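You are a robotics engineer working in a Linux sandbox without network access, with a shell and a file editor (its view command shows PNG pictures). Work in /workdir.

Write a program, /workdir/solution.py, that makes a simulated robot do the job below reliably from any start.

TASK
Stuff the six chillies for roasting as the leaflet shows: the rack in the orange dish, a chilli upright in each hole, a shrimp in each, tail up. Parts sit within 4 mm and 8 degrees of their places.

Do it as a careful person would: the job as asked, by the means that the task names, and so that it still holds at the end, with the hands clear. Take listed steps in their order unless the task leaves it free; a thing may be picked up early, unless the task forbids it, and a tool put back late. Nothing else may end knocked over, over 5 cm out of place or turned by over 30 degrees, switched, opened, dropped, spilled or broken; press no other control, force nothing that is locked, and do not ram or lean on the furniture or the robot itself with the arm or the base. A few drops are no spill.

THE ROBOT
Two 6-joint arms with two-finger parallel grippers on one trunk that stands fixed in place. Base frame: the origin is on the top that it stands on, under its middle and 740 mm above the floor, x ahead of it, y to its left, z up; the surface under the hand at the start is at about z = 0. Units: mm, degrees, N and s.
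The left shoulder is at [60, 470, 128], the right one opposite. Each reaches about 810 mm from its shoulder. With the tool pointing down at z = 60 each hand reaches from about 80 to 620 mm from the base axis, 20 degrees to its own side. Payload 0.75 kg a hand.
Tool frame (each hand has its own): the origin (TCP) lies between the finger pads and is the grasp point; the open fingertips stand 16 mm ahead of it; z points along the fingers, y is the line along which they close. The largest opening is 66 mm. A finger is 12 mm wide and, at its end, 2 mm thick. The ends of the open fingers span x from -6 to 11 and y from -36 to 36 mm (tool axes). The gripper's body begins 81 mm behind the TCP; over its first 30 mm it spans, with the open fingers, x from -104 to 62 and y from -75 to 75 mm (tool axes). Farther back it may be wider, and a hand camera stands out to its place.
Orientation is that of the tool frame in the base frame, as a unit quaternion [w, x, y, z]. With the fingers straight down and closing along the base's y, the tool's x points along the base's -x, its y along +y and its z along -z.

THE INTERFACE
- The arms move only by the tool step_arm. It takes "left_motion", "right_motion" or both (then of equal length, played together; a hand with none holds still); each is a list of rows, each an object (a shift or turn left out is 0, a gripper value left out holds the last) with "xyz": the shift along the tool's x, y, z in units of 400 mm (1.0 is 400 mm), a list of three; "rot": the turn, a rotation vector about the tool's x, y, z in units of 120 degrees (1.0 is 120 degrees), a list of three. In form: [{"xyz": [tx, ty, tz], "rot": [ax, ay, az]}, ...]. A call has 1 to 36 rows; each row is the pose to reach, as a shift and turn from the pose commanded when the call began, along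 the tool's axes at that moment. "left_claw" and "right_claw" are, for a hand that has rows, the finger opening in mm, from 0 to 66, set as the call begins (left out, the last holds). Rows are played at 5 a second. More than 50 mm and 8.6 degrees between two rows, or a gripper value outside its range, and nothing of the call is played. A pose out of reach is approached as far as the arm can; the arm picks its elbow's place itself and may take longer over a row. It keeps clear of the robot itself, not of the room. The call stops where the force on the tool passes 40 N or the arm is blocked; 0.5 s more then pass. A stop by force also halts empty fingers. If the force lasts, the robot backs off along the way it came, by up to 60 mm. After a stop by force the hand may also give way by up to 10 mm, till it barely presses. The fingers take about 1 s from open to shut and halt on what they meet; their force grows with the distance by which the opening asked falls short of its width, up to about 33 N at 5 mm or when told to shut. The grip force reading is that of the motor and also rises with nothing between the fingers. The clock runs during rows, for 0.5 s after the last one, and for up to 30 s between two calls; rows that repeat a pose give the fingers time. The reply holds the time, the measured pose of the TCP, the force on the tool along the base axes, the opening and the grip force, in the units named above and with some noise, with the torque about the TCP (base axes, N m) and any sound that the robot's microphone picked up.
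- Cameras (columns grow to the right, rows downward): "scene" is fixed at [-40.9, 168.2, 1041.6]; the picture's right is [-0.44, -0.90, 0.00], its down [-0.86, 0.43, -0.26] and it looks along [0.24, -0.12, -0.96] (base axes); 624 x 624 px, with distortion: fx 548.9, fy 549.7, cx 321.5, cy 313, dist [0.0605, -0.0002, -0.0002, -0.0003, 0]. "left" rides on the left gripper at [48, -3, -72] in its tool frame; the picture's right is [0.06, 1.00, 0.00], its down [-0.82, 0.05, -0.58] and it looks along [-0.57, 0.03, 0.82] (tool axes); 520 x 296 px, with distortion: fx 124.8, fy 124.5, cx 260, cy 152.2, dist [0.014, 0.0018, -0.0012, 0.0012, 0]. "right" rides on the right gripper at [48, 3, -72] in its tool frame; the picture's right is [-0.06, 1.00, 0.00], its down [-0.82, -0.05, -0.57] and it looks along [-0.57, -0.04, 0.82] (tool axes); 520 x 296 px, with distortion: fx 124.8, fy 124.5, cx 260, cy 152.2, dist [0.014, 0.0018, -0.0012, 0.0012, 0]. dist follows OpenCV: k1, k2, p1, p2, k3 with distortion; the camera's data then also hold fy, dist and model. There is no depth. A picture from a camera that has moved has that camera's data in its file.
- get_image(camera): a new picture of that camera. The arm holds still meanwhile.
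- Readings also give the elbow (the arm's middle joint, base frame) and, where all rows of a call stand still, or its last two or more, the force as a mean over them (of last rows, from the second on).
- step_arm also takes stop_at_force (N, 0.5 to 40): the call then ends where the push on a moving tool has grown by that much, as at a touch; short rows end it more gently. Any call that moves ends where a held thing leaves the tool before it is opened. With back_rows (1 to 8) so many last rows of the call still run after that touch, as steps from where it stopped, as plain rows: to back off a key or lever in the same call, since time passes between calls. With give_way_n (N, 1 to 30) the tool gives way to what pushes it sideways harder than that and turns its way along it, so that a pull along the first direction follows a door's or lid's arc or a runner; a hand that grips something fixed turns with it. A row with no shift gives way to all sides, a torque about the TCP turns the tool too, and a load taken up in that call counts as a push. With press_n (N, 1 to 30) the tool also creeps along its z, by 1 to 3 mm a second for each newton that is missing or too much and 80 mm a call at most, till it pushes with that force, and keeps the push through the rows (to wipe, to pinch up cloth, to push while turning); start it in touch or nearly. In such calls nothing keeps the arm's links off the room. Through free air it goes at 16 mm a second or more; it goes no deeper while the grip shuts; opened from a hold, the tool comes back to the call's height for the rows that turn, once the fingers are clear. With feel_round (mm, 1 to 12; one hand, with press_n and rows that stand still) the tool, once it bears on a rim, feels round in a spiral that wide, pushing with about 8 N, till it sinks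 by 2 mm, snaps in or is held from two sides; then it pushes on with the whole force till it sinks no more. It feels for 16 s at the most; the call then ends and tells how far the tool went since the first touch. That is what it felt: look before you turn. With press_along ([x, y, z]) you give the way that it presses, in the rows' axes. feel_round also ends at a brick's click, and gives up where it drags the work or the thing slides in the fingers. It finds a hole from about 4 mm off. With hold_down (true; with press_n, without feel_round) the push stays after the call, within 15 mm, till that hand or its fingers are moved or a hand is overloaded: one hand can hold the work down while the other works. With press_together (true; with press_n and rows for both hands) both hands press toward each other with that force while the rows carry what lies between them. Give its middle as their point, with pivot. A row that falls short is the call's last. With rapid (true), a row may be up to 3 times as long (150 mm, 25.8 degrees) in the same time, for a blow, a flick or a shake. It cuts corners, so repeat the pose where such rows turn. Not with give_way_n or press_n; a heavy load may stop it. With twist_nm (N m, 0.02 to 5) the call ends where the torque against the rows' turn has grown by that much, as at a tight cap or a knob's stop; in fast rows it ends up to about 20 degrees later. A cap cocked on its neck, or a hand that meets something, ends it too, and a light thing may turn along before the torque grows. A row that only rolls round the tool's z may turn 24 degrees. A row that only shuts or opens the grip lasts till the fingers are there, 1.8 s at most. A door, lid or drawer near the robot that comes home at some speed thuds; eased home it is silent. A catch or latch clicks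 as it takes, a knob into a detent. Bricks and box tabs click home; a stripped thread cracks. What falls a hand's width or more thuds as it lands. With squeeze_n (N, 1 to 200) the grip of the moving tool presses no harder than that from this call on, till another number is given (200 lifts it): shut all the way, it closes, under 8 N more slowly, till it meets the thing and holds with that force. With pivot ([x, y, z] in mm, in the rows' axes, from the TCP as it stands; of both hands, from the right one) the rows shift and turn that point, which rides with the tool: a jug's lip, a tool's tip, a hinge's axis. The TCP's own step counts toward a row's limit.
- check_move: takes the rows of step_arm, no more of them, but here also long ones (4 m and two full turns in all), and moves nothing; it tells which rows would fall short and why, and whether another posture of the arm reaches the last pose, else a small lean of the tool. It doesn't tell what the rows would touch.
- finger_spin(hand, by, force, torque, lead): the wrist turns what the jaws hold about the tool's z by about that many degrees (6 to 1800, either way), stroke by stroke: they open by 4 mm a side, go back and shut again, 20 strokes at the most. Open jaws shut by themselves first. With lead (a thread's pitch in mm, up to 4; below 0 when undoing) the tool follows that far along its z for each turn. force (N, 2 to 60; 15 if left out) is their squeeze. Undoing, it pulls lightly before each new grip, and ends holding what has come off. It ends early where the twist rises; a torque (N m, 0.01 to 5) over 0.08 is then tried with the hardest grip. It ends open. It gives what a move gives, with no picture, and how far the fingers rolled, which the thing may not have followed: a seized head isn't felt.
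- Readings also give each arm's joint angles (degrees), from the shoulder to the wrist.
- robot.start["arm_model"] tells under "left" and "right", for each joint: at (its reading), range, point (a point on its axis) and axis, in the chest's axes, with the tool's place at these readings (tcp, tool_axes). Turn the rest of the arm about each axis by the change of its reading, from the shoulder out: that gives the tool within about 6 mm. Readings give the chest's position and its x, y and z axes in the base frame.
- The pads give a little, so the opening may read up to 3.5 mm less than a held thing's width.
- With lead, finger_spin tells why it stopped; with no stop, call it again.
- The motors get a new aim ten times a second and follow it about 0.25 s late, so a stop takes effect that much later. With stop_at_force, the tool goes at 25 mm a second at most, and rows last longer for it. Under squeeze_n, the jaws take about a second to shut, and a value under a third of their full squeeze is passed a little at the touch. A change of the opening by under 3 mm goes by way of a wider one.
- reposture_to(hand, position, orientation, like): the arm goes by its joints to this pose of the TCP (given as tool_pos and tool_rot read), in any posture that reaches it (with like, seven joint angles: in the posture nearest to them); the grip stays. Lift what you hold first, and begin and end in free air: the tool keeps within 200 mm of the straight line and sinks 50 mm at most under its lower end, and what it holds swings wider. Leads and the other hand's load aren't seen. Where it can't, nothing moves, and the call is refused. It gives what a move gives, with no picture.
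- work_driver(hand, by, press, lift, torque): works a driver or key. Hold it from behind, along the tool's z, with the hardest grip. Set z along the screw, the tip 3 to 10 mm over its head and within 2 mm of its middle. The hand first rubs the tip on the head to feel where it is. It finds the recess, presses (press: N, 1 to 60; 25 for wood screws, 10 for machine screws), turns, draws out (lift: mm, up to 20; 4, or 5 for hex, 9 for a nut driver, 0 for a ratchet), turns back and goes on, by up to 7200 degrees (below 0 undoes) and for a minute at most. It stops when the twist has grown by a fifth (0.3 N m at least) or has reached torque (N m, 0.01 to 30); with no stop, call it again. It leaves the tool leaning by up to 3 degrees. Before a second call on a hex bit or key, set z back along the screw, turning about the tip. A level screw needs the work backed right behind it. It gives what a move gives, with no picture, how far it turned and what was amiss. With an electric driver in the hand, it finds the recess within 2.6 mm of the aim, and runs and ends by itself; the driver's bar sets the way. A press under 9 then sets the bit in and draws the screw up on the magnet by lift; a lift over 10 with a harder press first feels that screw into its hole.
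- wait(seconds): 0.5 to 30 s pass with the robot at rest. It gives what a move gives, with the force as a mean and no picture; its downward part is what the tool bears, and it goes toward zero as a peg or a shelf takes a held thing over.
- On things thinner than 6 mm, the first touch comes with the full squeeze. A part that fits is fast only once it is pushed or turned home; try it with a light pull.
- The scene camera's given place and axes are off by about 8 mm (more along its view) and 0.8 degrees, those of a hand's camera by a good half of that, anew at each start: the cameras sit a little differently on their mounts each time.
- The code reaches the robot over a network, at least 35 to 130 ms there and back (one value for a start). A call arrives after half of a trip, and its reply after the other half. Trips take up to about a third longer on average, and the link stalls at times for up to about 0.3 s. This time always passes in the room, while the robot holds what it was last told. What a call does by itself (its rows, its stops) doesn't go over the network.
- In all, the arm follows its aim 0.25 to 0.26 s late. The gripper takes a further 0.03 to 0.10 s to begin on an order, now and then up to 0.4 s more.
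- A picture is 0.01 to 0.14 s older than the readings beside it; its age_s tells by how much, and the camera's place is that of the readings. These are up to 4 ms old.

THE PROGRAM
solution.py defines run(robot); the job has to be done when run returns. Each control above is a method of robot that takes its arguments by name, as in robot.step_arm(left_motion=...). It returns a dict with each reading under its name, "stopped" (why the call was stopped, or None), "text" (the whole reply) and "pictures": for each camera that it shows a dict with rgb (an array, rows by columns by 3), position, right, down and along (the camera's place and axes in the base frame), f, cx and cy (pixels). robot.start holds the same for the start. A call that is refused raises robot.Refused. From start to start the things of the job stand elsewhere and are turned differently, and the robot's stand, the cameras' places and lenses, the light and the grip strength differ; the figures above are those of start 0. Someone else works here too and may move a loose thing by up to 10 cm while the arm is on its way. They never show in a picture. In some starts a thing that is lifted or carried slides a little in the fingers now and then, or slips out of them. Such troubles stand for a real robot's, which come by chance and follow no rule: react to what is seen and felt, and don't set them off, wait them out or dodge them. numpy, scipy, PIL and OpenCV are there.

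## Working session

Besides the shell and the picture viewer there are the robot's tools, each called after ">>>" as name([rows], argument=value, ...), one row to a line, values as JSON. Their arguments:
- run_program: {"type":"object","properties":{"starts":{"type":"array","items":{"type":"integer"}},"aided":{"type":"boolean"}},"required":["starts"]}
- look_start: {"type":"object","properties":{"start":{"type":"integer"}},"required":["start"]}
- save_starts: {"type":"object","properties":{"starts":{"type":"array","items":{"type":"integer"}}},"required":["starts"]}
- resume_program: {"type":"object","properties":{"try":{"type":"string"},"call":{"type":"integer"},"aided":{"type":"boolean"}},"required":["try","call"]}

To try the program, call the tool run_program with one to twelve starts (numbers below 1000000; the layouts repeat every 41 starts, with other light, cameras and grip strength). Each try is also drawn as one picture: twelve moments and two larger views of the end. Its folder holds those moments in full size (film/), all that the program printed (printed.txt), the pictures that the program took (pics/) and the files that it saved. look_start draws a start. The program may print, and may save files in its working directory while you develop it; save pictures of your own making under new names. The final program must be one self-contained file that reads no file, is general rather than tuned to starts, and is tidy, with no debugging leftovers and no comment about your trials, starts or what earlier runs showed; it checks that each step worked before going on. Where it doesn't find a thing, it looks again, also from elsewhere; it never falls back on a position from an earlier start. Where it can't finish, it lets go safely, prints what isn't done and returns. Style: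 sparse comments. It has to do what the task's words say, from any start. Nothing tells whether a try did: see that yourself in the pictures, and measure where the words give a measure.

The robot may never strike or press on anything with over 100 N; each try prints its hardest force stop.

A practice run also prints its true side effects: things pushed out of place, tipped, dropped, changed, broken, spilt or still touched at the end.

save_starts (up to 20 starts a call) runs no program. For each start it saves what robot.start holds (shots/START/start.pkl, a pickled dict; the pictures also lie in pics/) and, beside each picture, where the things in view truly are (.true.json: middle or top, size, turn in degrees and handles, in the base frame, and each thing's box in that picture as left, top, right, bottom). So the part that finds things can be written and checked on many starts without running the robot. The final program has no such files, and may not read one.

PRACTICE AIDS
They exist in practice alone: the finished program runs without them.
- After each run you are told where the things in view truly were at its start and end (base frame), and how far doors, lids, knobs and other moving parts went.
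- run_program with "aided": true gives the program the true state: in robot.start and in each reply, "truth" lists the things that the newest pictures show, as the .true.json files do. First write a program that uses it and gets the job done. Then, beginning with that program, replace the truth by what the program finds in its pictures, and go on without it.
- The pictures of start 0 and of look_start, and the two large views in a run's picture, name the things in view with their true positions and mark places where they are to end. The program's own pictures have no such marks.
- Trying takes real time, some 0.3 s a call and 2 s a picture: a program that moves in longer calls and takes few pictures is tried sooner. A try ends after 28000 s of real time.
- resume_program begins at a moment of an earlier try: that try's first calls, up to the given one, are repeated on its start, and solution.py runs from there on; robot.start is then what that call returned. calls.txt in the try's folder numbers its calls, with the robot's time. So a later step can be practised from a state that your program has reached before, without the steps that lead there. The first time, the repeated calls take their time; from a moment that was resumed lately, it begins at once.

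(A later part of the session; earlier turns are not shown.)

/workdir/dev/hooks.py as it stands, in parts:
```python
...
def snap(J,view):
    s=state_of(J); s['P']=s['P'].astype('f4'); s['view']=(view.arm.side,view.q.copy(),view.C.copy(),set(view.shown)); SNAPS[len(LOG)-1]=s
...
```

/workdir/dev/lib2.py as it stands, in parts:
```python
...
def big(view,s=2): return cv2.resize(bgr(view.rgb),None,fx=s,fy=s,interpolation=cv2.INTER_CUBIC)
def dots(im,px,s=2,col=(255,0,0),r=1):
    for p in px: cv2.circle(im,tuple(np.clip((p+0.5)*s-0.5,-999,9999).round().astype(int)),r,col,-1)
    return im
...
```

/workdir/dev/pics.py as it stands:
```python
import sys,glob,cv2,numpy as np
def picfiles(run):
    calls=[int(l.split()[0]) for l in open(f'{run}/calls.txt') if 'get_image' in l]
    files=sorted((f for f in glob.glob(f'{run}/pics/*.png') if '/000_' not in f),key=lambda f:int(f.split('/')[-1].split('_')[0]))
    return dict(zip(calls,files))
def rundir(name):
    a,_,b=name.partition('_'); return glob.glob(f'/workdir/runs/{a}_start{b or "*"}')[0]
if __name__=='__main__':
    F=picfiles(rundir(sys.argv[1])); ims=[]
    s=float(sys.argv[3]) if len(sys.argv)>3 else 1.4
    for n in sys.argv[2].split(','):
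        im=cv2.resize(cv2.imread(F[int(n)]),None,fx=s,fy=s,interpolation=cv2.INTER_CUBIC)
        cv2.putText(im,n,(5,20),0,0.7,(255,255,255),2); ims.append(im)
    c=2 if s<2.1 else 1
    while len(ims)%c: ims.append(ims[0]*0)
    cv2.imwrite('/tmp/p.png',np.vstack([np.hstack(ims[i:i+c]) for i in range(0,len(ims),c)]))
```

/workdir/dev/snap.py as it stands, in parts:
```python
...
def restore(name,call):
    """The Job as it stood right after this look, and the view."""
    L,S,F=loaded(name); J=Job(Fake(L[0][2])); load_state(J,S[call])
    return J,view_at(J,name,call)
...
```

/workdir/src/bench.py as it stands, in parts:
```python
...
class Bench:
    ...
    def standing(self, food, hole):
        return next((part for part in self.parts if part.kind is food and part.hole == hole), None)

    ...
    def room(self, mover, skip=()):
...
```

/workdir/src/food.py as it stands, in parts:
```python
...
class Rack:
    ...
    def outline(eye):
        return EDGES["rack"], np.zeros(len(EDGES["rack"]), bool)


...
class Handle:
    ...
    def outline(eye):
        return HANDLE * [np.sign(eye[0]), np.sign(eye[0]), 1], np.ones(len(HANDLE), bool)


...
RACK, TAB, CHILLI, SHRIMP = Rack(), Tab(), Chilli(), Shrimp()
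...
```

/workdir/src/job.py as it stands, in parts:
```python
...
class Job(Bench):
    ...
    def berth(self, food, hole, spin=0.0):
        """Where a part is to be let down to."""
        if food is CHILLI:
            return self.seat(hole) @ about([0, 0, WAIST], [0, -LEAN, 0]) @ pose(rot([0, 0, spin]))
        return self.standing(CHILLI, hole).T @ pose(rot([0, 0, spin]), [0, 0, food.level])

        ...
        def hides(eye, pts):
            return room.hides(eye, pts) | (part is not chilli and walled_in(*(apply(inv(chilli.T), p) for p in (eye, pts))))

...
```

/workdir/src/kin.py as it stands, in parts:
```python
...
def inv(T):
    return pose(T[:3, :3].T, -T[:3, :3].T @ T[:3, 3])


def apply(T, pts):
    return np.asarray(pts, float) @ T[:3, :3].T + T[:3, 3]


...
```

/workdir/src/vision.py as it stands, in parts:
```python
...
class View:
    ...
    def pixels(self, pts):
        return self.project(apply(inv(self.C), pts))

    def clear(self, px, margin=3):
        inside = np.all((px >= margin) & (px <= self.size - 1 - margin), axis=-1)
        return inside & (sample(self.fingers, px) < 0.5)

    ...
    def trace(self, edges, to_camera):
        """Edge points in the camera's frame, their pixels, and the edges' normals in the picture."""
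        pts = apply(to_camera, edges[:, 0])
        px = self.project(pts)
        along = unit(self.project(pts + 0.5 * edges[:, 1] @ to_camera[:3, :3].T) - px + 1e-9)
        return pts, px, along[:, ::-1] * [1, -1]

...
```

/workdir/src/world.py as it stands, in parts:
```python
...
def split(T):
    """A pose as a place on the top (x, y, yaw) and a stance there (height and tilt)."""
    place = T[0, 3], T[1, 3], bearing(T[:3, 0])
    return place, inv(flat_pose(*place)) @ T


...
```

```bash
cd /workdir; grep -E '#insp|#mouth|nestle |nudge|#misfit' runs/029_start4/trace.txt | cut -c1-175 | sed 's/  */ /g' | awk '$1>330' | head -70
```

```text
 332 628s #mouth 3 R-1,-1,1 C t6 z40 | S t4 spin6 out-1.8 sd2.6 z74 || [-3.2 -2.9] n34,q0.56,2mm,4d n34,q0.58,0mm,0d True
 341 637s #mouth 3 R-1,-1,1 C t3 z40 | S t4 spin6 out-2.8 sd2.4 z75 || [-1.3 1.7] n33,q0.71,1mm,2d n32,q0.75,0mm,0d True
 350 647s #mouth 3 R-1,-1,1 C t4 z40 | S t3 spin6 out-2.6 sd1.5 z73 || [-3.1 -0.1] n33,q0.71,0mm,1d n34,q0.66,0mm,0d True
 355 652s #mouth 3 R-1,-1,0 C t5 z40 | S t3 spin7 out-1.8 sd3.2 z74 || [-3.9 -0.5] n34,q0.70,1mm,2d n34,q0.76,0mm,0d True
 367 671s #insp 3 R-1,-1,0 C t5 z40 | S t5 spin7 out-3.8 sd2.8 z71 || C[ 0.1 -5.3] S[ 0.8 -6.6 5.8] c[-4. 2.9 2.4] r-1.3 h[0.4 1.7 0.5]
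 394 717s #insp 4 R-1,-1,0 C t3 z40 | S t15 spin129 out-34.8 sd9.8 z72 || C[ 1.7 -3.3] S[ 2. -19.5 126.1] c[-34.9 9.3 2.4] r-15.8 h[-2.5 3.6 1. ]
 394 717s nestle 4
 407 746s #mouth 4 R-1,-1,0 C t3 z40 | S t4 spin2 out-2.3 sd1.3 z76 || [-2.7 -0.1] n34,q0.72,0mm,1d n34,q0.72,0mm,0d True
 418 758s #mouth 4 R-1,-1,0 C t5 z40 | S t4 spin2 out-1.1 sd0.6 z75 || [-3.3 -0.8] n35,q0.83,1mm,2d n35,q0.83,0mm,0d True
 423 763s #mouth 4 R-1,-1,1 C t4 z40 | S t4 spin1 out-1.3 sd0.7 z75 || [-3.3 1. ] n35,q0.71,1mm,2d n35,q0.70,0mm,0d True
 431 772s #mouth 4 R-1,-1,1 C t5 z40 | S t3 spin1 out-2.1 sd-0.4 z76 || [-3.5 -1. ] n35,q0.78,1mm,2d n35,q0.79,0mm,0d True
 444 791s #insp 4 R-1,-1,1 C t5 z40 | S t5 spin1 out-3.3 sd0.4 z71 || C[ 0.7 -4.3] S[ 0.1 -5.7 0.9] c[-3. 0.6 1.8] r-1.4 h[0.7 0.4 0.1]
 470 835s #insp 5 R-1,-1,1 C t3 z40 | S t15 spin130 out-35.7 sd10.4 z71 || C[ 1.7 -3.2] S[ -3.1 -18.6 128. ] c[-36.2 10.1 0.8] r-15.0 h[-1.6 3.3 0.7]
 470 835s nestle 5
 481 864s #mouth 5 R0,-1,1 C t2 z40 | S t4 spin-3 out1.2 sd-0.8 z75 || [-1.8 0.2] n32,q0.63,0mm,0d n32,q0.63,0mm,0d True
 491 874s #mouth 5 R0,-1,1 C t0 z40 | S t4 spin-3 out0.4 sd-2.0 z77 || [-2.8 -3.2] n33,q0.44,2mm,4d n34,q0.45,0mm,0d True
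 504 888s #mouth 5 R0,-1,1 C t0 z40 | S t4 spin-3 out-0.6 sd-2.1 z75 || [-0.6 -0.7] n32,q0.36,1mm,2d n32,q0.50,1mm,1d True
 512 897s #mouth 5 R0,-1,1 C t2 z40 | S t4 spin-4 out0.2 sd-1.0 z75 || [-1.5 0.6] n32,q0.62,0mm,1d n32,q0.61,0mm,0d True
 522 908s #mouth 5 R0,-1,1 C t2 z40 | S t3 spin-3 out0.2 sd-1.0 z74 || [-1.2 -1.6] n32,q0.67,1mm,2d n32,q0.65,0mm,0d True
 522 908s SETBACK in nestle the left arm doesn't reach
 535 928s #insp 5 R0,-1,1 C t0 z40 | S t10 spin-4 out5.5 sd-2.0 z67 || C[0.1 1.7] S[ 1.4 7.6 -4.1] c[ 5. -2. -1.9] r5.9 h[0.7 0.2 0.9]
 541 945s #misfit 2.71 R0,-1,1
 541 945s nudge_rack
 561 984s #misfit 3.17 R3,1,1
 561 984s nudge_rack
 587 1030s #misfit 1.05 R1,0,-1
 591 1036s #insp 0 R1,0,-1 C t3 z40 | S t14 spin9 out1.3 sd-9.6 z70 || C[-3.2 1.4] S[-14.2 -1.1 8.1] c[ 1.4 9.1 -0.1] r-2.8 h[ 2.6 -1.6 0.8]
 595 1045s #insp 1 R1,0,-1 C t2 z40 | S t13 spin3 out4.5 sd-3.7 z68 || C[-0.5 3.4] S[-11.9 5.4 3.2] c[ 4.2 4.1 -1.5] r2.0 h[ 1.1 -3.5 1.1]
 599 1054s #insp 2 R1,0,-1 C t0 z40 | S t9 spin-1 out4.6 sd-2.2 z69 || C[0.3 2.1] S[-7.9 3.7 -0.5] c[ 4.6 2. -0.9] r1.6 h[ 2.4 -2.1 0.7]
 603 1063s #insp 3 R1,0,-1 C t6 z40 | S t5 spin5 out-4.6 sd2.1 z72 || C[ 0. -5.5] S[ 1.8 -3.9 5.8] c[-4.5 2.7 2.8] r1.6 h[-1.6 2. 1.8]
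 607 1072s #insp 4 R1,0,-1 C t2 z40 | S t12 spin1 out4.1 sd-3.6 z68 || C[1.3 2. ] S[8.7 5.9 0.1] c[ 3.7 -4. -1.7] r3.9 h[0.3 0.8 0.7]
 611 1081s #insp 5 R1,0,-1 C t4 z40 | S t14 spin-1 out5.9 sd-1.7 z66 || C[0.2 4.2] S[ 0.9 15.8 -1.3] c[ 6.1 -1.6 -3.5] r11.6 h[-2.5 -0.6 2.5]
 615 1090s #insp 0 R1,0,-1 C t3 z40 | S t14 spin9 out1.3 sd-9.6 z70 || C[-2.8 1.8] S[-14.1 -0.6 8.2] c[ 1.5 9. -0.1] r-2.6 h[ 2.4 -1.6 0.9]
 615 1090s nestle 0
 626 1114s #mouth 0 R1,0,-1 C t0 z40 | S t4 spin13 out-2.3 sd-2.6 z75 || [-1.7 -1.5] n15,q0.48,1mm,2d n15,q0.48,0mm,1d True
 630 1118s #mouth 0 R1,0,-1 C t0 z40 | S t4 spin12 out0.7 sd-3.3 z75 || [-2.3 -1.3] n13,q0.63,1mm,2d n13,q0.57,0mm,0d True
 636 1125s #mouth 0 R1,0,-1 C t0 z40 | S t4 spin13 out0.4 sd-4.2 z75 || [-3.1 -2.9] n14,q0.56,1mm,3d n14,q0.61,0mm,1d True
 644 1134s #mouth 0 R1,0,-1 C t0 z40 | S t4 spin12 out0.4 sd-4.2 z75 || [-2.1 -1.5] n13,q0.59,1mm,2d n13,q0.59,0mm,0d True
 647 1138s #mouth 0 R1,0,-1 C t1 z40 | S t4 spin12 out0.7 sd-3.3 z75 || [-1.9 -1. ] n15,q0.57,0mm,1d n14,q0.60,0mm,0d True
 653 1147s #mouth 0 R1,0,-1 C t3 z40 | S t4 spin12 out0.4 sd-4.2 z75 || [-1.8 0.8] n13,q0.44,0mm,1d n12,q0.47,0mm,0d True
 661 1156s #mouth 0 R1,1,-1 C t1 z40 | S t5 spin14 out1.9 sd-2.5 z74 || [-1. 0.3] n10,q0.48,0mm,1d n11,q0.52,0mm,0d True
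 673 1175s #insp 0 R1,1,-1 C t1 z40 | S t4 spin14 out4.3 sd-5.1 z69 || C[0.2 2.8] S[ 0.4 3.8 14. ] c[ 4.5 5.3 -1.4] r1.0 h[ 2.7 0.9 -0. ]
 673 1175s nestle 0
 685 1195s #mouth 0 R1,1,-1 C t0 z40 | S t4 spin0 out-3.8 sd-0.2 z75 || [ 1.3 -0.7] n13,q0.49,2mm,4d n14,q0.51,0mm,1d True
 692 1202s #mouth 0 R1,1,-1 C t7 z40 | S t5 spin0 out-2.6 sd0.6 z76 || [-3.3 -0.5] n14,q0.60,1mm,1d n13,q0.60,0mm,1d True
 702 1213s #mouth 0 R0,1,0 C t6 z40 | S t5 spin-1 out0.2 sd-0.1 z76 || [-1.5 -0. ] n15,q0.40,0mm,0d n14,q0.40,0mm,0d True
 706 1218s #mouth 0 R0,1,0 C t6 z40 | S t4 spin-1 out-0.6 sd1.1 z75 || [-1.3 0.5] n14,q0.35,0mm,1d n13,q0.32,0mm,0d True
 711 1224s #mouth 0 R0,1,0 C t6 z40 | S t4 spin-1 out-0.6 sd1.1 z76 || [-0.5 0.7] n13,q0.48,1mm,2d n12,q0.46,0mm,0d True
 722 1237s #mouth 0 R-1,2,1 C t1 z40 | S t4 spin-2 out1.5 sd2.7 z75 || [-1.9 -1.4] n11,q0.85,1mm,2d n11,q0.86,0mm,0d True
 730 1247s #mouth 0 R-2,2,1 C t0 z40 | S t5 spin-2 out1.2 sd0.8 z76 || [-1.9 -0.9] n15,q0.85,0mm,1d n14,q0.92,0mm,0d True
 743 1266s #insp 0 R-2,2,1 C t1 z40 | S t4 spin-2 out5.9 sd-1.2 z69 || C[0.4 3. ] S[-0.3 4.1 -1.4] c[ 5.5 0.4 -1.3] r1.1 h[2.9 0.7 0.3]
 743 1266s nestle 0
 757 1289s #mouth 0 R-2,2,1 C t0 z40 | S t4 spin0 out-3.0 sd0.6 z76 || [-0.7 0.9] n11,q0.70,1mm,2d n12,q0.72,0mm,0d True
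 763 1295s #mouth 0 R-2,2,1 C t6 z40 | S t5 spin0 out-2.0 sd0.4 z76 || [ 1.7 -1.9] n12,q0.39,2mm,4d n15,q0.39,1mm,1d True
 766 1298s #mouth 0 R-2,2,1 C t7 z40 | S t5 spin0 out-1.0 sd0.2 z76 || [-2.9 -0.8] n13,q0.53,1mm,1d n13,q0.53,0mm,0d True
 769 1303s #mouth 0 R-2,2,1 C t7 z40 | S t5 spin0 out-2.0 sd0.4 z76 || [-3.8 -0.5] n13,q0.54,1mm,2d n14,q0.67,0mm,1d True
 780 1320s #insp 0 R-2,2,1 C t6 z40 | S t6 spin0 out-3.2 sd-0.4 z72 || C[ 0.8 -6. ] S[ 0.3 -6.9 -0.1] c[-3.6 0.2 1.7] r-0.9 h[ 0.9 0.5 -0.3]
 780 1320s nestle 0
 790 1338s #mouth 0 R-2,2,1 C t6 z40 | S t5 spin0 out-2.0 sd0.4 z76 || [-0.7 0.1] n14,q0.30,0mm,1d n11,q0.35,0mm,1d True
 793 1341s #mouth 0 R-2,2,1 C t6 z40 | S t5 spin-1 out-2.0 sd0.4 z76 || [-3.6 -0.6] n12,q0.64,1mm,2d n13,q0.60,0mm,0d True
 806 1361s #insp 0 R-2,2,1 C t6 z40 | S t6 spin0 out-3.0 sd0.6 z72 || C[ 0.9 -5.5] S[ 0.3 -7.1 0. ] c[-2.9 -0.7 1.8] r-1.6 h[ 1.7 -0.4 -0.4]
 810 1370s #insp 1 R-2,2,1 C t4 z40 | S t18 spin3 out2.7 sd-6.6 z68 || C[-3.5 0.2] S[-17.5 3.7 3.5] c[ 2. 5.8 -1.6] r3.4 h[ 0.3 -5.2 1. ]
 810 1370s nestle 1
 826 1398s #mouth 1 R0,2,1 C t2 z40 | S t4 spin-8 out-1.9 sd1.4 z75 || [ 0.2 -0.2] n10,q0.75,1mm,2d n10,q0.76,0mm,0d False
 829 1401s #mouth 1 R0,2,1 C t6 z40 | S t4 spin-8 out-2.5 sd3.6 z75 || [-3.9 -0.7] n14,q0.58,1mm,2d n16,q0.51,0mm,1d False
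 840 1418s #insp 1 R0,2,1 C t0 z40 | S t7 spin-7 out5.7 sd4.0 z68 || C[0.6 2.4] S[-1.5 6. -6.5] c[ 5.2 -3.5 -1.7] r3.5 h[ 1.8 -2.1 0.4]
 840 1418s nestle 1
 852 1439s #mouth 1 R0,2,1 C t1 z40 | S t4 spin-1 out-2.1 sd0.4 z75 || [-0.8 0.2] n16,q0.64,1mm,1d n14,q0.77,0mm,0d False
 858 1445s #mouth 1 R0,2,1 C t6 z40 | S t4 spin-1 out-2.1 sd0.4 z75 || [-2.2 -0.9] n17,q0.36,0mm,1d n17,q0.53,0mm,1d False
 864 1452s #mouth 1 R0,2,1 C t6 z40 | S t4 spin0 out-2.1 sd0.4 z75 || [-1. 0.9] n16,q0.30,0mm,1d n15,q0.31,0mm,1d False
```

```bash
cd /workdir; cat > dev/y9.py <<'E'
exec(open('/workdir/dev/snap.py').read())
ims=[]
for a in sys.argv[1:]:
    name,call=a.split(':'); call=int(call); J,v=restore(name,call); hole=[int(l.split()[3]) for l in open(rundir(name)+'/trace.txt') if l.split()[:1]==[str(call)] and '#mouth' in l][0]
    c=J.standing(CHILLI,hole); T=J.berth(CHILLI,hole); e,_=CHILLI.outline(apply(inv(T),v.C[:3,3])); P=apply(T,e[:,0]); px=v.pixels(P)
    ok=v.clear(px,2)&~J.room(v.arm,[c]).hides(v.C[:3,3],P)
    im=big(v,5); im=dots(im,px[ok],5,(255,0,0)); im=dots(im,px[~ok],5,(0,0,255)); m=(v.pixels(apply(T,[0,0,72]))*5).astype(int)
    im=cv2.copyMakeBorder(im,250,250,265,265,cv2.BORDER_CONSTANT); ims.append(im[m[1]:m[1]+500,m[0]:m[0]+530])
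cv2.imwrite('/tmp/o.png',np.vstack([np.hstack(ims[i:i+3]) for i in range(0,len(ims),3)]))
E
export OMP_NUM_THREADS=1; python3 dev/y9.py 029_4:355 029_4:418 029_4:491 029_4:702 029_4:722 029_4:858
```

```text
(no output)
```

View /tmp/o.png

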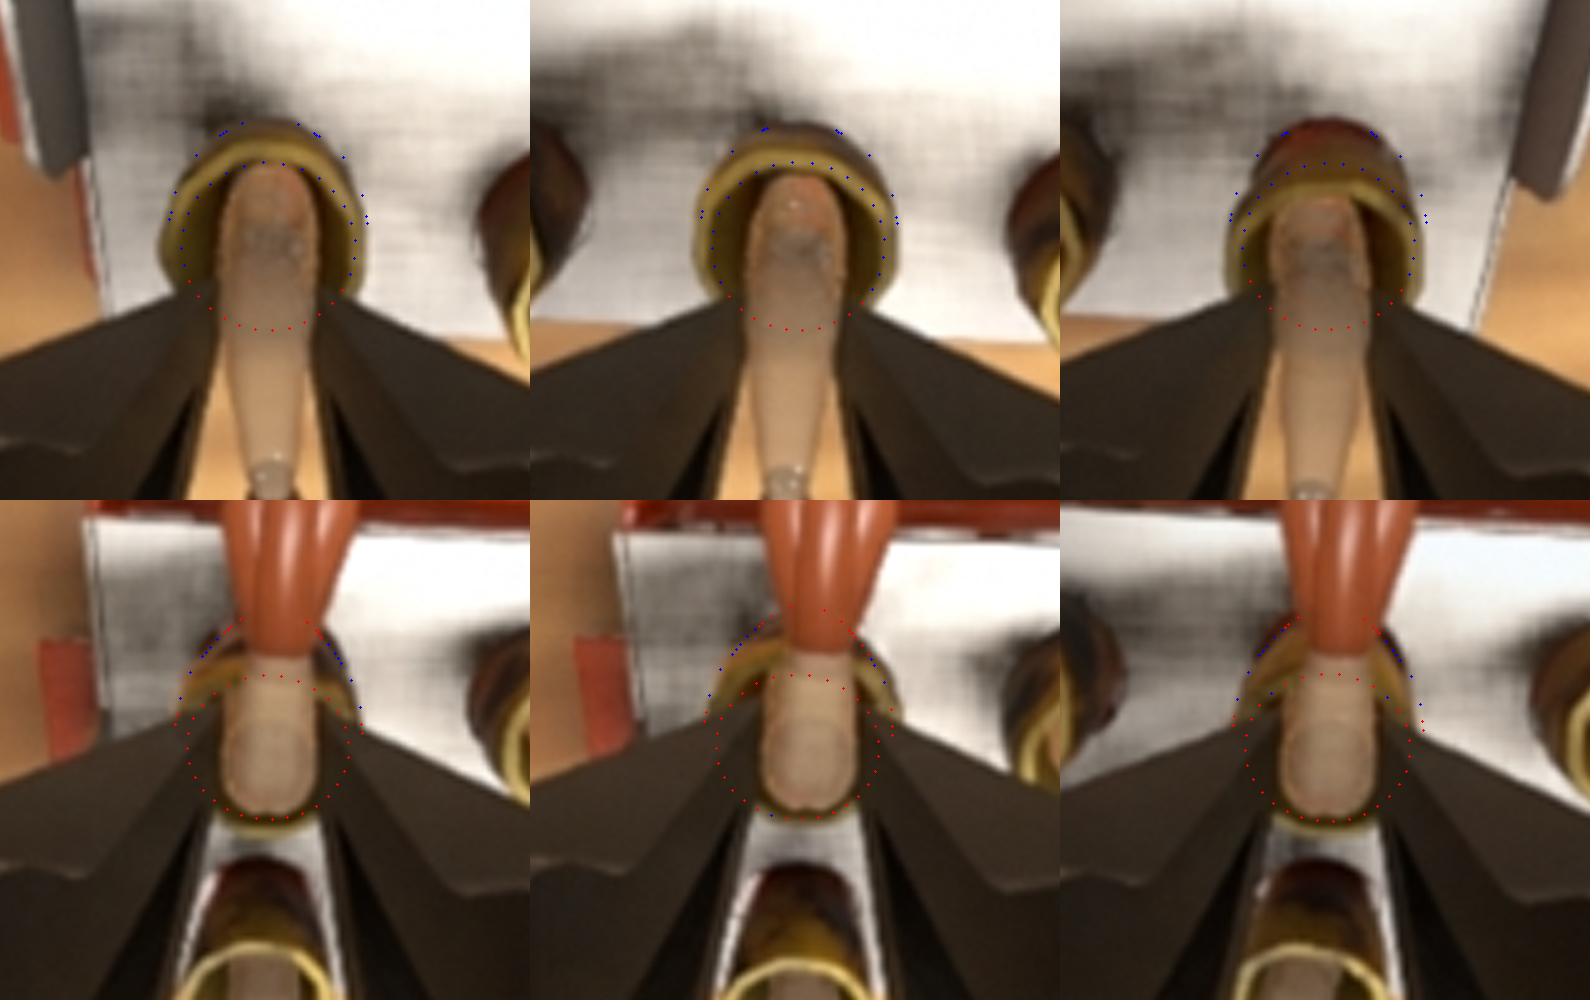

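```bash
cd /workdir; ls; wc -l src/*.py; ls runs | tail -30; cat dev/build.sh
```

```text
__pycache__
dev
pics
runs
shots
solution.py
src
start0
v
   184 src/arm.py
   310 src/bench.py
   128 src/food.py
   699 src/job.py
   154 src/kin.py
   140 src/plan.py
    79 src/room.py
   155 src/shapes.py
   237 src/vision.py
   247 src/world.py
  2333 total
023_start5
023_start52
024_start2
024_start3
024_start47
024_start52
024_start7
024_start9
025_start1
025_start3
025_start47
025_start52
025_start7
025_start9
026_start1
026_start3
026_start47
026_start52
026_start7
026_start9
027_start10
027_start11
027_start13
027_start4
027_start6
027_start8
028_start0
029_start10
029_start13
029_start4
#!/bin/bash
cd /workdir; (cd src; cat kin.py arm.py room.py vision.py shapes.py world.py food.py plan.py bench.py job.py) > solution.py; [ $# -gt 0 ] && cat "$@" >> solution.py; python3 -m py_compile solution.py
```

```bash
cd /workdir; sed -n 1,420p src/job.py
```

```text
# --------------------------------------------------------------------- job

HOVER, WAIST = 48.0, 28.0
# A shrimp's tail topples it unless its chilli leans inward a little; the rack stops that lean at CAP.
LEAN, CAP = 5.0, 6.3
TIPPED = np.array([-3.9, 0.0])
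Plan = namedtuple("Plan", "score arm part grip how")
Stop = namedtuple("Stop", "score hole spin drop")


def about(point, turn):
    return pose(None, point) @ pose(rot(turn)) @ pose(None, -np.asarray(point, float))


def likelier(narrow, wide):
    return wide if wide.quality > narrow.quality + 0.08 else narrow


def best(plans, what):
    plan = max(plans, key=lambda plan: plan.score, default=None)
    if plan is None or plan.score == -np.inf:
        raise Setback("no way to " + what)
    return plan


class Job(Bench):
    def __init__(self, robot):
        super().__init__(robot)
        self.kept, self.unchecked = set(), set()
        self.drift = pose()

    def holder(self):
        return next((arm for arm in self.arms if arm.held is not None), None)

    def is_open(self, food, hole):
        return self.standing(food, hole) is None and (food is CHILLI or self.standing(CHILLI, hole) is not None)

    def room_for(self, *parts):
        return self.room(None, [*parts, *self.arms, *(arm.held for arm in self.arms)])

    def close_on(self, arm, part, grip, hold, refresh):
        """Come down on a part, looking on the way, and grip it. `grip` is the tool's pose in its frame."""
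        self.make_way(arm)
        self.open_wide(arm)
        entry = backed(grip, 14) if hold.aside else grip
        self.travel(arm, arm.solve(raised(part.T @ entry, HOVER), 1.0))
        refresh(self.look(arm))
        arm.grip(hold.opening, rows=2)
        self.reach(arm, raised(part.T @ entry, 0 if hold.aside else 20), within=2.0, point=pad(hold.depth))
        miss = self.reach(arm, part.T @ grip, 7, 1.2, pad(hold.depth))
        if np.linalg.norm(miss) > 4.5:
            raise Setback(f"the fingers didn't get round the {part.kind.name}")
        if not hold.width[0] < arm.grip(0, hold.squeeze, rows=7) < hold.width[1]:
            arm.grip(hold.opening)
            raise Setback(f"the fingers missed the {part.kind.name}")
        off_centre = (inv(arm.T) @ part.T @ grip @ [*pad(hold.depth), 1])[1]
        part.put(shifted(part.T, -off_centre * arm.T[:3, 1]), lambda: arm.T)
        arm.held, arm.load, part.hole, part.hold = part, part.kind.mass, None, hold

    def see_rack(self, view):
        if "rack" not in view.shown:
            self.doubted.add("rack")
            raise Setback("the rack isn't where it was")

    def measure_held(self, *views):
        """See how the part sits in the fingers; False while in doubt. One picture alone isn't believed on a long slide."""
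        part = views[0].arm.held
        sights, pivot = [(view.from_hand(), Room().hides) for view in views], pose(None, pad(part.hold.depth))
        narrow, wide = (fit(part.kind, part.local, pivot, spread, sights, filled=False) for spread in ([2, 3, 2, 1.2, 0.6, 1.2], [2, 14, 2, 6, 0.6, 6]))
        found = likelier(narrow, wide)
        if found.quality < 0.85 - 0.11 * len(views) or len(views) == 1 and found is wide and gap(narrow.T, wide.T)[0] > 3:
            return False
        part.local = found.T
        return True

    def study_held(self, arm, poses):
        """Look at the held part from these poses of the tool, till it is plain how it sits."""
        views = []
        for T in poses:
            if T is not None:
                q = arm.solve(T, 1.0)
                if q is None:
                    continue
                self.travel(arm, q)
            views.append(self.look(arm))
            if self.measure_held(*views):
                return True
        return False

    def let_go(self, arm, carrier):
        part = arm.held
        part.put(part.T, self.carrier(carrier))
        arm.held, arm.load = None, 0.0
        arm.grip(part.hold.release)
        return part

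    def withdraw(self, arm, back=35.0):
        for mm, up in ((back, 30), (back, 10), (0, 45), (back / 2, 10), (0, 20)):
            T = backed(arm.T, mm)
            first, second = arm.line(T), arm.line(raised(T, up), start=T)
            if first and second:
                return self.check(arm, arm.follow(first + second))

    # The rack

    def rack_ends(self, rack, dish):
        return min((dish @ pose(rot([0, 0, turn])) for turn in (0, 180)), key=lambda T: gap(rack, T)[1])

    def plan_rack(self):
        rack, dish = self.world.spot("rack"), raised(self.world.spot("dish"), FLOOR)
        goal, room = self.rack_ends(rack, dish), self.room_for("rack", "dish")
        stops = [rack, raised(rack, HOVER), raised(blend(rack, goal, 0.5), HOVER), raised(goal, HOVER), goal]
        return best((Plan(ease(arm, room, [T @ grip for T in stops], 48, 100) - abs(lean) / 2, arm, None, grip, None)
                     for arm in self.arms for lean, grip in top_grips(RACK.top)), "carry the rack")

    def lift_rack(self):
        self.confirm(self.nearer_arm(self.world.spot("rack")[:3, 3]), *{"rack", "dish"} & (self.world.known | {"rack"}))
        plan = self.plan_rack()
        arm, rack = plan.arm, Part(RACK, self.carrier("rack"), self.world.spot("rack"))
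        self.close_on(arm, rack, plan.grip, RACK.top, self.see_rack)
        self.parts.append(rack)
        self.world.known.discard("rack")
        self.seated = self.fallen = False
        self.reach(arm, raised(arm.T, HOVER), free=False)
        return arm

    def over(self, arm, T, height):
        """The tool's pose with the held rack this high over T."""
        return raised(self.rack_ends(arm.held.T, T), height) @ inv(arm.held.local)

    def bring_rack(self, arm):
        """Hold the rack over the dish. It hides the dish from its own hand, so the other hand looks."""
        other = self.other(arm)
        self.measure_held(self.look(arm))
        for _ in range(4):
            if "dish" not in self.world.known - self.doubted:
                before = self.world.spot("dish")
                self.hold_aside(arm, before[:3, 3])
                self.locate("dish")
                unmoved = gap(before, self.world.spot("dish"))[0] < 5
            else:
                unmoved = False
            dish = self.world.spot("dish")
            self.make_way(arm)
            self.travel(arm, arm.solve(self.over(arm, dish, FLOOR + HOVER), 1.0))
            room, away = self.free_space(other), bearing(dish[:3, 3] - other.chain.shoulder)
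            around = (gaze(other, room, self.balls(other), dish[:3, 3], distance, away + turn + 180, away + turn, slant, 15)
                      for distance, turn, slant in product((230, 290), (-45, -20, 0, 20, 45), (40, 55)))
            if unmoved or self.peer(other, "dish", around, 3):
                return self.make_way(arm)
            self.doubted.add("dish")
        raise Setback("the dish doesn't stay in its place")

    def hold_aside(self, arm, spot):
        self.make_way(arm)
        room, balls, plans = self.free_space(arm), self.balls(arm), []
        for way, far in product(range(0, 360, 30), (130, 180)):
            q = arm.solve(pose(arm.T[:3, :3], spot * [1, 1, 0] + far * heading(way) + (DECK + HOVER + 15) * UP))
            if q is not None and clearance(arm, room, q, balls) > 15:
                seen = np.linalg.norm(arm.tool(q)[:3, 3] - self.other(arm).chain.shoulder)
                plans.append(Plan(far / 10 + seen / 30 - strain(q), arm, None, None, q))
        self.travel(arm, best(plans, "hold the rack aside").how)

    def lower_rack(self, arm):
        """Set the rack into the dish. An end that catches on the rim tilts it, and the aim is shifted away from that end."""
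        rack, aim = arm.held, np.zeros(3)

        def tool(height):
            return self.over(arm, shifted(self.world.spot("dish"), aim), FLOOR + height)

        for _ in range(4):
            if not self.study_held(arm, [None, tool(HOVER + 20), tool(HOVER + 40)]):
                raise Setback("the rack isn't seen in the fingers")
            self.reach(arm, tool(32), 15, 1.0, free=False)
            self.reach(arm, tool(9), 5, free=False)
            self.study_held(arm, [None, None])
            slope = rack.T[:3, 2] * [1, 1, 0]
            if np.linalg.norm(slope) < 0.05 and rack.T[2, 3] < FLOOR + 16:
                break
            aim += 20 * slope
            self.reach(arm, raised(arm.T, 30), free=False)
        else:
            raise Setback("the rack doesn't go into the dish")
        self.reach(arm, tool(2.5), 3, 0.9, free=False)
        self.parts.remove(self.let_go(arm, "dish"))
        outward = np.sign(rack.T[0, 1])
        self.world.put_into("rack", "dish", flat_pose(*rack.T[:2, 3], bearing(outward * rack.T[:3, 0]), FLOOR))
        self.world.loosen("rack", 2.5, 1.5)
        self.world.known.discard("dish")
        self.seated = True
        self.withdraw(arm, 30)

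    def rack_misfit(self):
        """How far the rack is from the dish's middle, judged by the handles from both ends."""
        self.confirm(self.nearer_arm(self.world.spot("rack")[:3, 3]), "rack")
        views = []
        for turn in (0, 35, -35):
            for end in (1, -1):
                target = apply(self.world.spot("rack"), [end * 70, 0, DECK])
                arm, toward = self.nearer_arm(apply(self.world.spot("rack"), [end * 400, 0, 0])), bearing(-end * self.world.spot("rack")[:3, 0]) + turn
                view = self.glance(arm, target, 170, toward + 180, toward, 25, 18)
                if view is not None and "rack" in view.shown:
                    views.append(view)
            if not views:
                self.doubted.add("rack")
                raise Setback("the rack isn't seen")
            dish = raised(self.world.spot("rack"), -FLOOR)
            found = self.measure(Handle, dish, dish, [0.01, 0.01, 2, 3, 3, 0.01], views, ["dish", *self.arms])
            if found.quality > 0.45 and found.count > 20:
                self.world.put_into("dish", "rack", found.T)
                self.world.known.discard("dish")
                self.drift = inv(found.T) @ dish
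                return np.linalg.norm(apply(self.drift, HOLES) - HOLES, axis=1).max()
        self.drift = pose()
        return np.inf

    def nudge_rack(self):
        """Slide the rack to the dish's middle by the tab at the end that is farther off."""
        home = inv(self.drift)
        end = max((pose(None, [x, 0, 0]) for x in (92, -92)), key=lambda end: gap(end, home @ end)[0])
        tab = Part(TAB, self.carrier("rack"), self.world.spot("rack") @ end)
        arm, _ = self.regrip(tab, [(0, None, [])])
        self.parts.append(tab)
        self.unchecked.update(part.hole for part in self.parts if part.kind is SHRIMP and part.hole is not None)
        goal = self.world.spot("rack") @ home
        self.reach(arm, goal @ end @ inv(tab.local), 1.5, 0.6, pad(TAB.top.depth), free=False)
        self.world.put_into("rack", "rack", goal)
        self.drop_tab(arm)

    def drop_tab(self, arm):
        self.parts.remove(self.let_go(arm, "rack"))
        self.world.loosen("rack", 1.5, 1.0)
        self.withdraw(arm)

    def seat_rack(self, allowed):
        """See that the rack sits within so many mm of the dish's middle."""
        for turn in range(7):
            misfit = self.rack_misfit() if self.seated else np.inf
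            if misfit < allowed + 0.15 * turn:
                return
            if misfit < 7:
                self.nudge_rack()
            elif all(part.hole is None for part in self.parts):
                arm = self.holder() or self.lift_rack()
                self.bring_rack(arm)
                self.lower_rack(arm)
            else:
                break
        raise Setback("the rack isn't seen to sit in the middle of the dish")

    # Planning for chillies and shrimps

    def seat(self, hole):
        return self.world.spot("rack") @ CHILLI.seat(hole)

    def berth(self, food, hole, spin=0.0):
        """Where a part is to be let down to."""
        if food is CHILLI:
            return self.seat(hole) @ about([0, 0, WAIST], [0, -LEAN, 0]) @ pose(rot([0, 0, spin]))
        return self.standing(CHILLI, hole).T @ pose(rot([0, 0, spin]), [0, 0, food.level])

    def nest(self, hole, spin=0.0):
        """A shrimp's pose in a chilli that leans as it should."""
        return self.berth(CHILLI, hole, spin) @ pose(None, [0, 0, SHRIMP.level])

    def tipping(self, hole, point):
        """The pose of a lifted shrimp that passes through this point of the mouth's plane."""
        head = np.array([-0.5, 0, SHRIMP.level + 5])
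        return self.seat(hole) @ pose(rot(np.degrees(np.cross(UP, unit([*point, LENGTH] - head)))), head)

    def perch(self, hole):
        """Where on its chilli's floor a shrimp makes up for some of the lean, and of the rack's drift."""
        T, seat = self.berth(SHRIMP, hole), SHRIMP.seat(hole)
        shift = SHRIMP.centre(inv(self.world.spot("rack") @ seat) @ T) - SHRIMP.middle + (inv(seat) @ self.drift @ seat)[:3, 3] / 2
        return T @ pose(None, [*np.clip([-2, 0] - shift[:2], [0, -1.5], [1.7, 1.5]), 0])

    def stops(self, arm, room, food, hole, grip, hold, drops):
        """The turns about the upright with which a part can be let into a hole; a shrimp's right turn is much preferred."""
        for spin in range(0, 360, 10) if hold is not food.top else [0]:
            T, cost = self.berth(food, hole, spin), 0
            if food is SHRIMP and spin:
                cost = 25 if room.gaps(placed(T @ pose(rot([0, 10, 0])), food.balls[-4:])).min() > 3 else np.inf
            above = ease(arm, room, [raised(T, HOVER) @ grip], hold.release) - cost
            for drop in drops if above > -np.inf else []:
                P = raised(T, drop) @ grip
                yield Stop(above + ease(arm, room, [P, backed(P, 35)], hold.release) - drop + drops[0], hole, spin, drop)

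    def best_stop(self, arm, room, food, hole, grip, hold, drops):
        """Where to stand a part first: a shrimp may be moved on from another chilli of the row."""
        stop = max([Stop(-np.inf, hole, 0, 0), *self.stops(arm, room, food, hole, grip, hold, drops)])
        if food is SHRIMP and hold is not food.top and stop.score < -45:
            for other in range(6):
                if other != hole and other // 3 == hole // 3 and self.is_open(food, other):
                    stop = max([stop, *(s._replace(score=min(s.score, -30) - 15) for s in self.stops(arm, room, food, other, grip, hold, drops))])
        return stop

    def fetches(self, food, T, around, hole, ends):
        """The ways to take a part that lies at T to a hole; `ends` remembers how each would end."""
        for arm, hold in product(self.arms, food.sides):
            for key, grip in side_grips(hold, T, hold.leans).items():
                case = (arm, hold, key, T[2, 1] > 0)
                if ends.get(case, 0) == -np.inf:
                    continue
                score = ease(arm, around, [T @ grip, raised(T, HOVER) @ grip], hold.opening)
                if score > -np.inf:
                    if case not in ends:
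                        ends[case] = self.best_stop(arm, self.room_for(), food, hole, grip, hold, hold.drops[:2]).score
                    yield Plan(score + ends[case] - hold.cost - abs(key[2] - 33) / 4 - 4 * (arm in self.parked), arm, None, grip, hold)

    def plan_fetch(self, food, hole):
        """The best part to fetch; failing that, one to lift with a steeper hand and lay down better."""
        plans, ends, hold = [], {}, food.sides[0]
        for part in self.lying(food):
            around = self.room_for(part)
            urge = 200 * (self.ground(*part.centre[:2])[0] == "rack")
            plans += [plan._replace(score=plan.score + urge, part=part) for plan in self.fetches(food, part.T, around, hole, ends)]
            for arm, (key, grip) in product(self.arms, side_grips(hold, part.T, (0, 10, 20, 30)).items()):
                score = ease(arm, around, [part.T @ grip, raised(part.T, HOVER) @ grip], hold.opening)
                plans.append(Plan(score + urge - 80 - key[2] / 3 - np.linalg.norm(part.centre - arm.chain.shoulder) / 50, arm, part, grip, hold))
        return best(plans, f"pick up a {food.name}")

    def plan_rest(self, arm, hole):
        """A free spot on the board from which the held part can be fetched."""
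        part, board = arm.held, self.world.spot(arm.held.kind.board)
        food, room, grip = part.kind, self.room_for(), inv(part.local)
        options, ends = [], {}
        for x, y, yaw, rest in product(range(-80, 81, 40), range(-80, 81, 40), range(0, 360, 30), range(len(food.rests))):
            T = food.lying(*apply(board, [x, y, 0])[:2], yaw, rest, BOARD)
            if (T @ grip)[2, 2] < -0.5 and room.gaps(placed(raised(T, 12), food.balls)).min() > 8:
                options.append((ease(arm, room, [raised(T, 2) @ grip, raised(T, HOVER) @ grip], part.hold.opening), len(options), T))
        plans = []
        for score, _, T in sorted(options, reverse=True)[:150]:
            if score > -np.inf:
                onward = max((plan.score for plan in self.fetches(food, T, room, hole, ends)), default=-np.inf)
                plans.append(Plan(score + max(onward, -200) - gap(T, part.T)[1] / 30, arm, part, grip, T))
        return best(plans, f"lay the {food.name} down").how

    def plan_regrip(self, part, ways):
        """How to grip a standing part from above for one of these ways, each with its cost and the poses that it takes."""
        room, hold, plans = self.room_for(part), part.kind.top, []
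        for arm, (lean, grip) in product(self.arms, top_grips(hold)):
            start = ease(arm, room, [part.T @ grip, raised(part.T, HOVER) @ grip], hold.opening) - abs(lean) / 3 - 4 * (arm in self.parked)
            for cost, way, poses in ways if start > -np.inf else []:
                plans.append(Plan(start + ease(arm, room, [T @ grip for T in poses], hold.release) - cost, arm, part, grip, way))
        return best(plans, f"grip the {part.kind.name} from above")

    def turns(self, part):
        """The ways to turn a standing shrimp's tail outward, or at a cost halfway, while its head stays in the chilli."""
        hole, spin = part.hole, self.spin(part)
        others = self.room_for(part, self.standing(CHILLI, hole))
        for start, lift in product((spin, spin - 360 * np.sign(spin)), (5, 16, 28)):
            for end in (0, spin / 2) if start == spin and abs(spin) > 40 else (0,):
                poses = [raised(self.nest(hole, s), lift) for s in np.linspace(start, end, int(abs(start - end) / 8) + 2)]
                free = min(others.gaps(placed(T, SHRIMP.balls[3:])).min() for T in poses)
                last = [] if end else [self.tipping(hole, [-9, 0])]
                if free > 1:
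                    yield lift / 3 + abs(start) / 30 + 2 * max(7 - free, 0) + 60 * bool(end), (poses, end), [part.T, *poses, *last, self.nest(hole, end)]

    # Handling chillies and shrimps

    def fetch(self, food, hole):
        self.search(food)
        if not self.lying(food):
            self.recall(food)
            raise Setback(f"no {food.name} is left to fetch")
        _, arm, part, grip, hold = self.plan_fetch(food, hole)
        known = self.count(food)

        def refresh(view):
            self.review(view, food, part)
            if part not in self.parts or self.count(food) < known:
                raise Setback(f"a {food.name} isn't where it was")

        self.close_on(arm, part, grip, hold, refresh)
        self.reach(arm, raised(arm.T, HOVER), 16)
        self.measure_held(self.look(arm))

    def lay_down(self, arm, hole):
        part, T = arm.held, self.plan_rest(arm, hole)
        self.travel(arm, arm.solve(raised(T, HOVER) @ inv(part.local), 1.0))
        self.measure_held(self.look(arm))
        self.reach(arm, raised(T, 20) @ inv(part.local), within=2.0)
        self.reach(arm, raised(T, 2) @ inv(part.local), 6, 1.5)
        self.let_go(arm, part.kind.board).put(T)
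        self.withdraw(arm, 20)

    def deliver(self, arm, hole):
        """Stand the held part in the rack, or lay it down where this grip won't do."""
        part = arm.held
        self.confirm(arm, "rack")
        stop = self.best_stop(arm, self.room_for(), part.kind, hole, inv(part.local), part.hold, part.hold.drops)
        if stop.score == -np.inf or not self.stand(arm, *stop[1:]):
            self.lay_down(arm, hole)

    def stand(self, arm, hole, spin, drop):
        """Let the held part down into its place, unless it has slid. False if it can't be seen how it sits."""
        part, before = arm.held, arm.held.local

        def tool(height):
            return raised(self.berth(part.kind, hole, spin), height) @ inv(part.local)

        if not self.study_held(arm, [tool(HOVER + rise) for rise in (6, 36, 66)]) and part.hold is not part.kind.top:
            return False
        if gap(arm.T, tool(HOVER + 6))[0] > 12:
            self.travel(arm, arm.solve(tool(HOVER + 6), 1.0))
            self.look(arm)
        if "rack" not in self.doubted and gap(before, part.local)[0] < 5:
            for height, step, within in ((HOVER, 12, 1.5), (drop + 14, 8, 1.2), (drop, 5, 1.2)):
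                self.reach(arm, tool(height), step, within, part.local[:3, 3])
            self.release(arm, hole, spin)
        return True

    def place(self, part, hole, spin=0.0):
        """Note a part as standing in a hole, till a look tells better."""
        part.put(self.berth(part.kind, hole, spin * (part.kind is SHRIMP)), self.carrier("rack"))
        part.hole = hole
        self.unchecked.add(hole)
```

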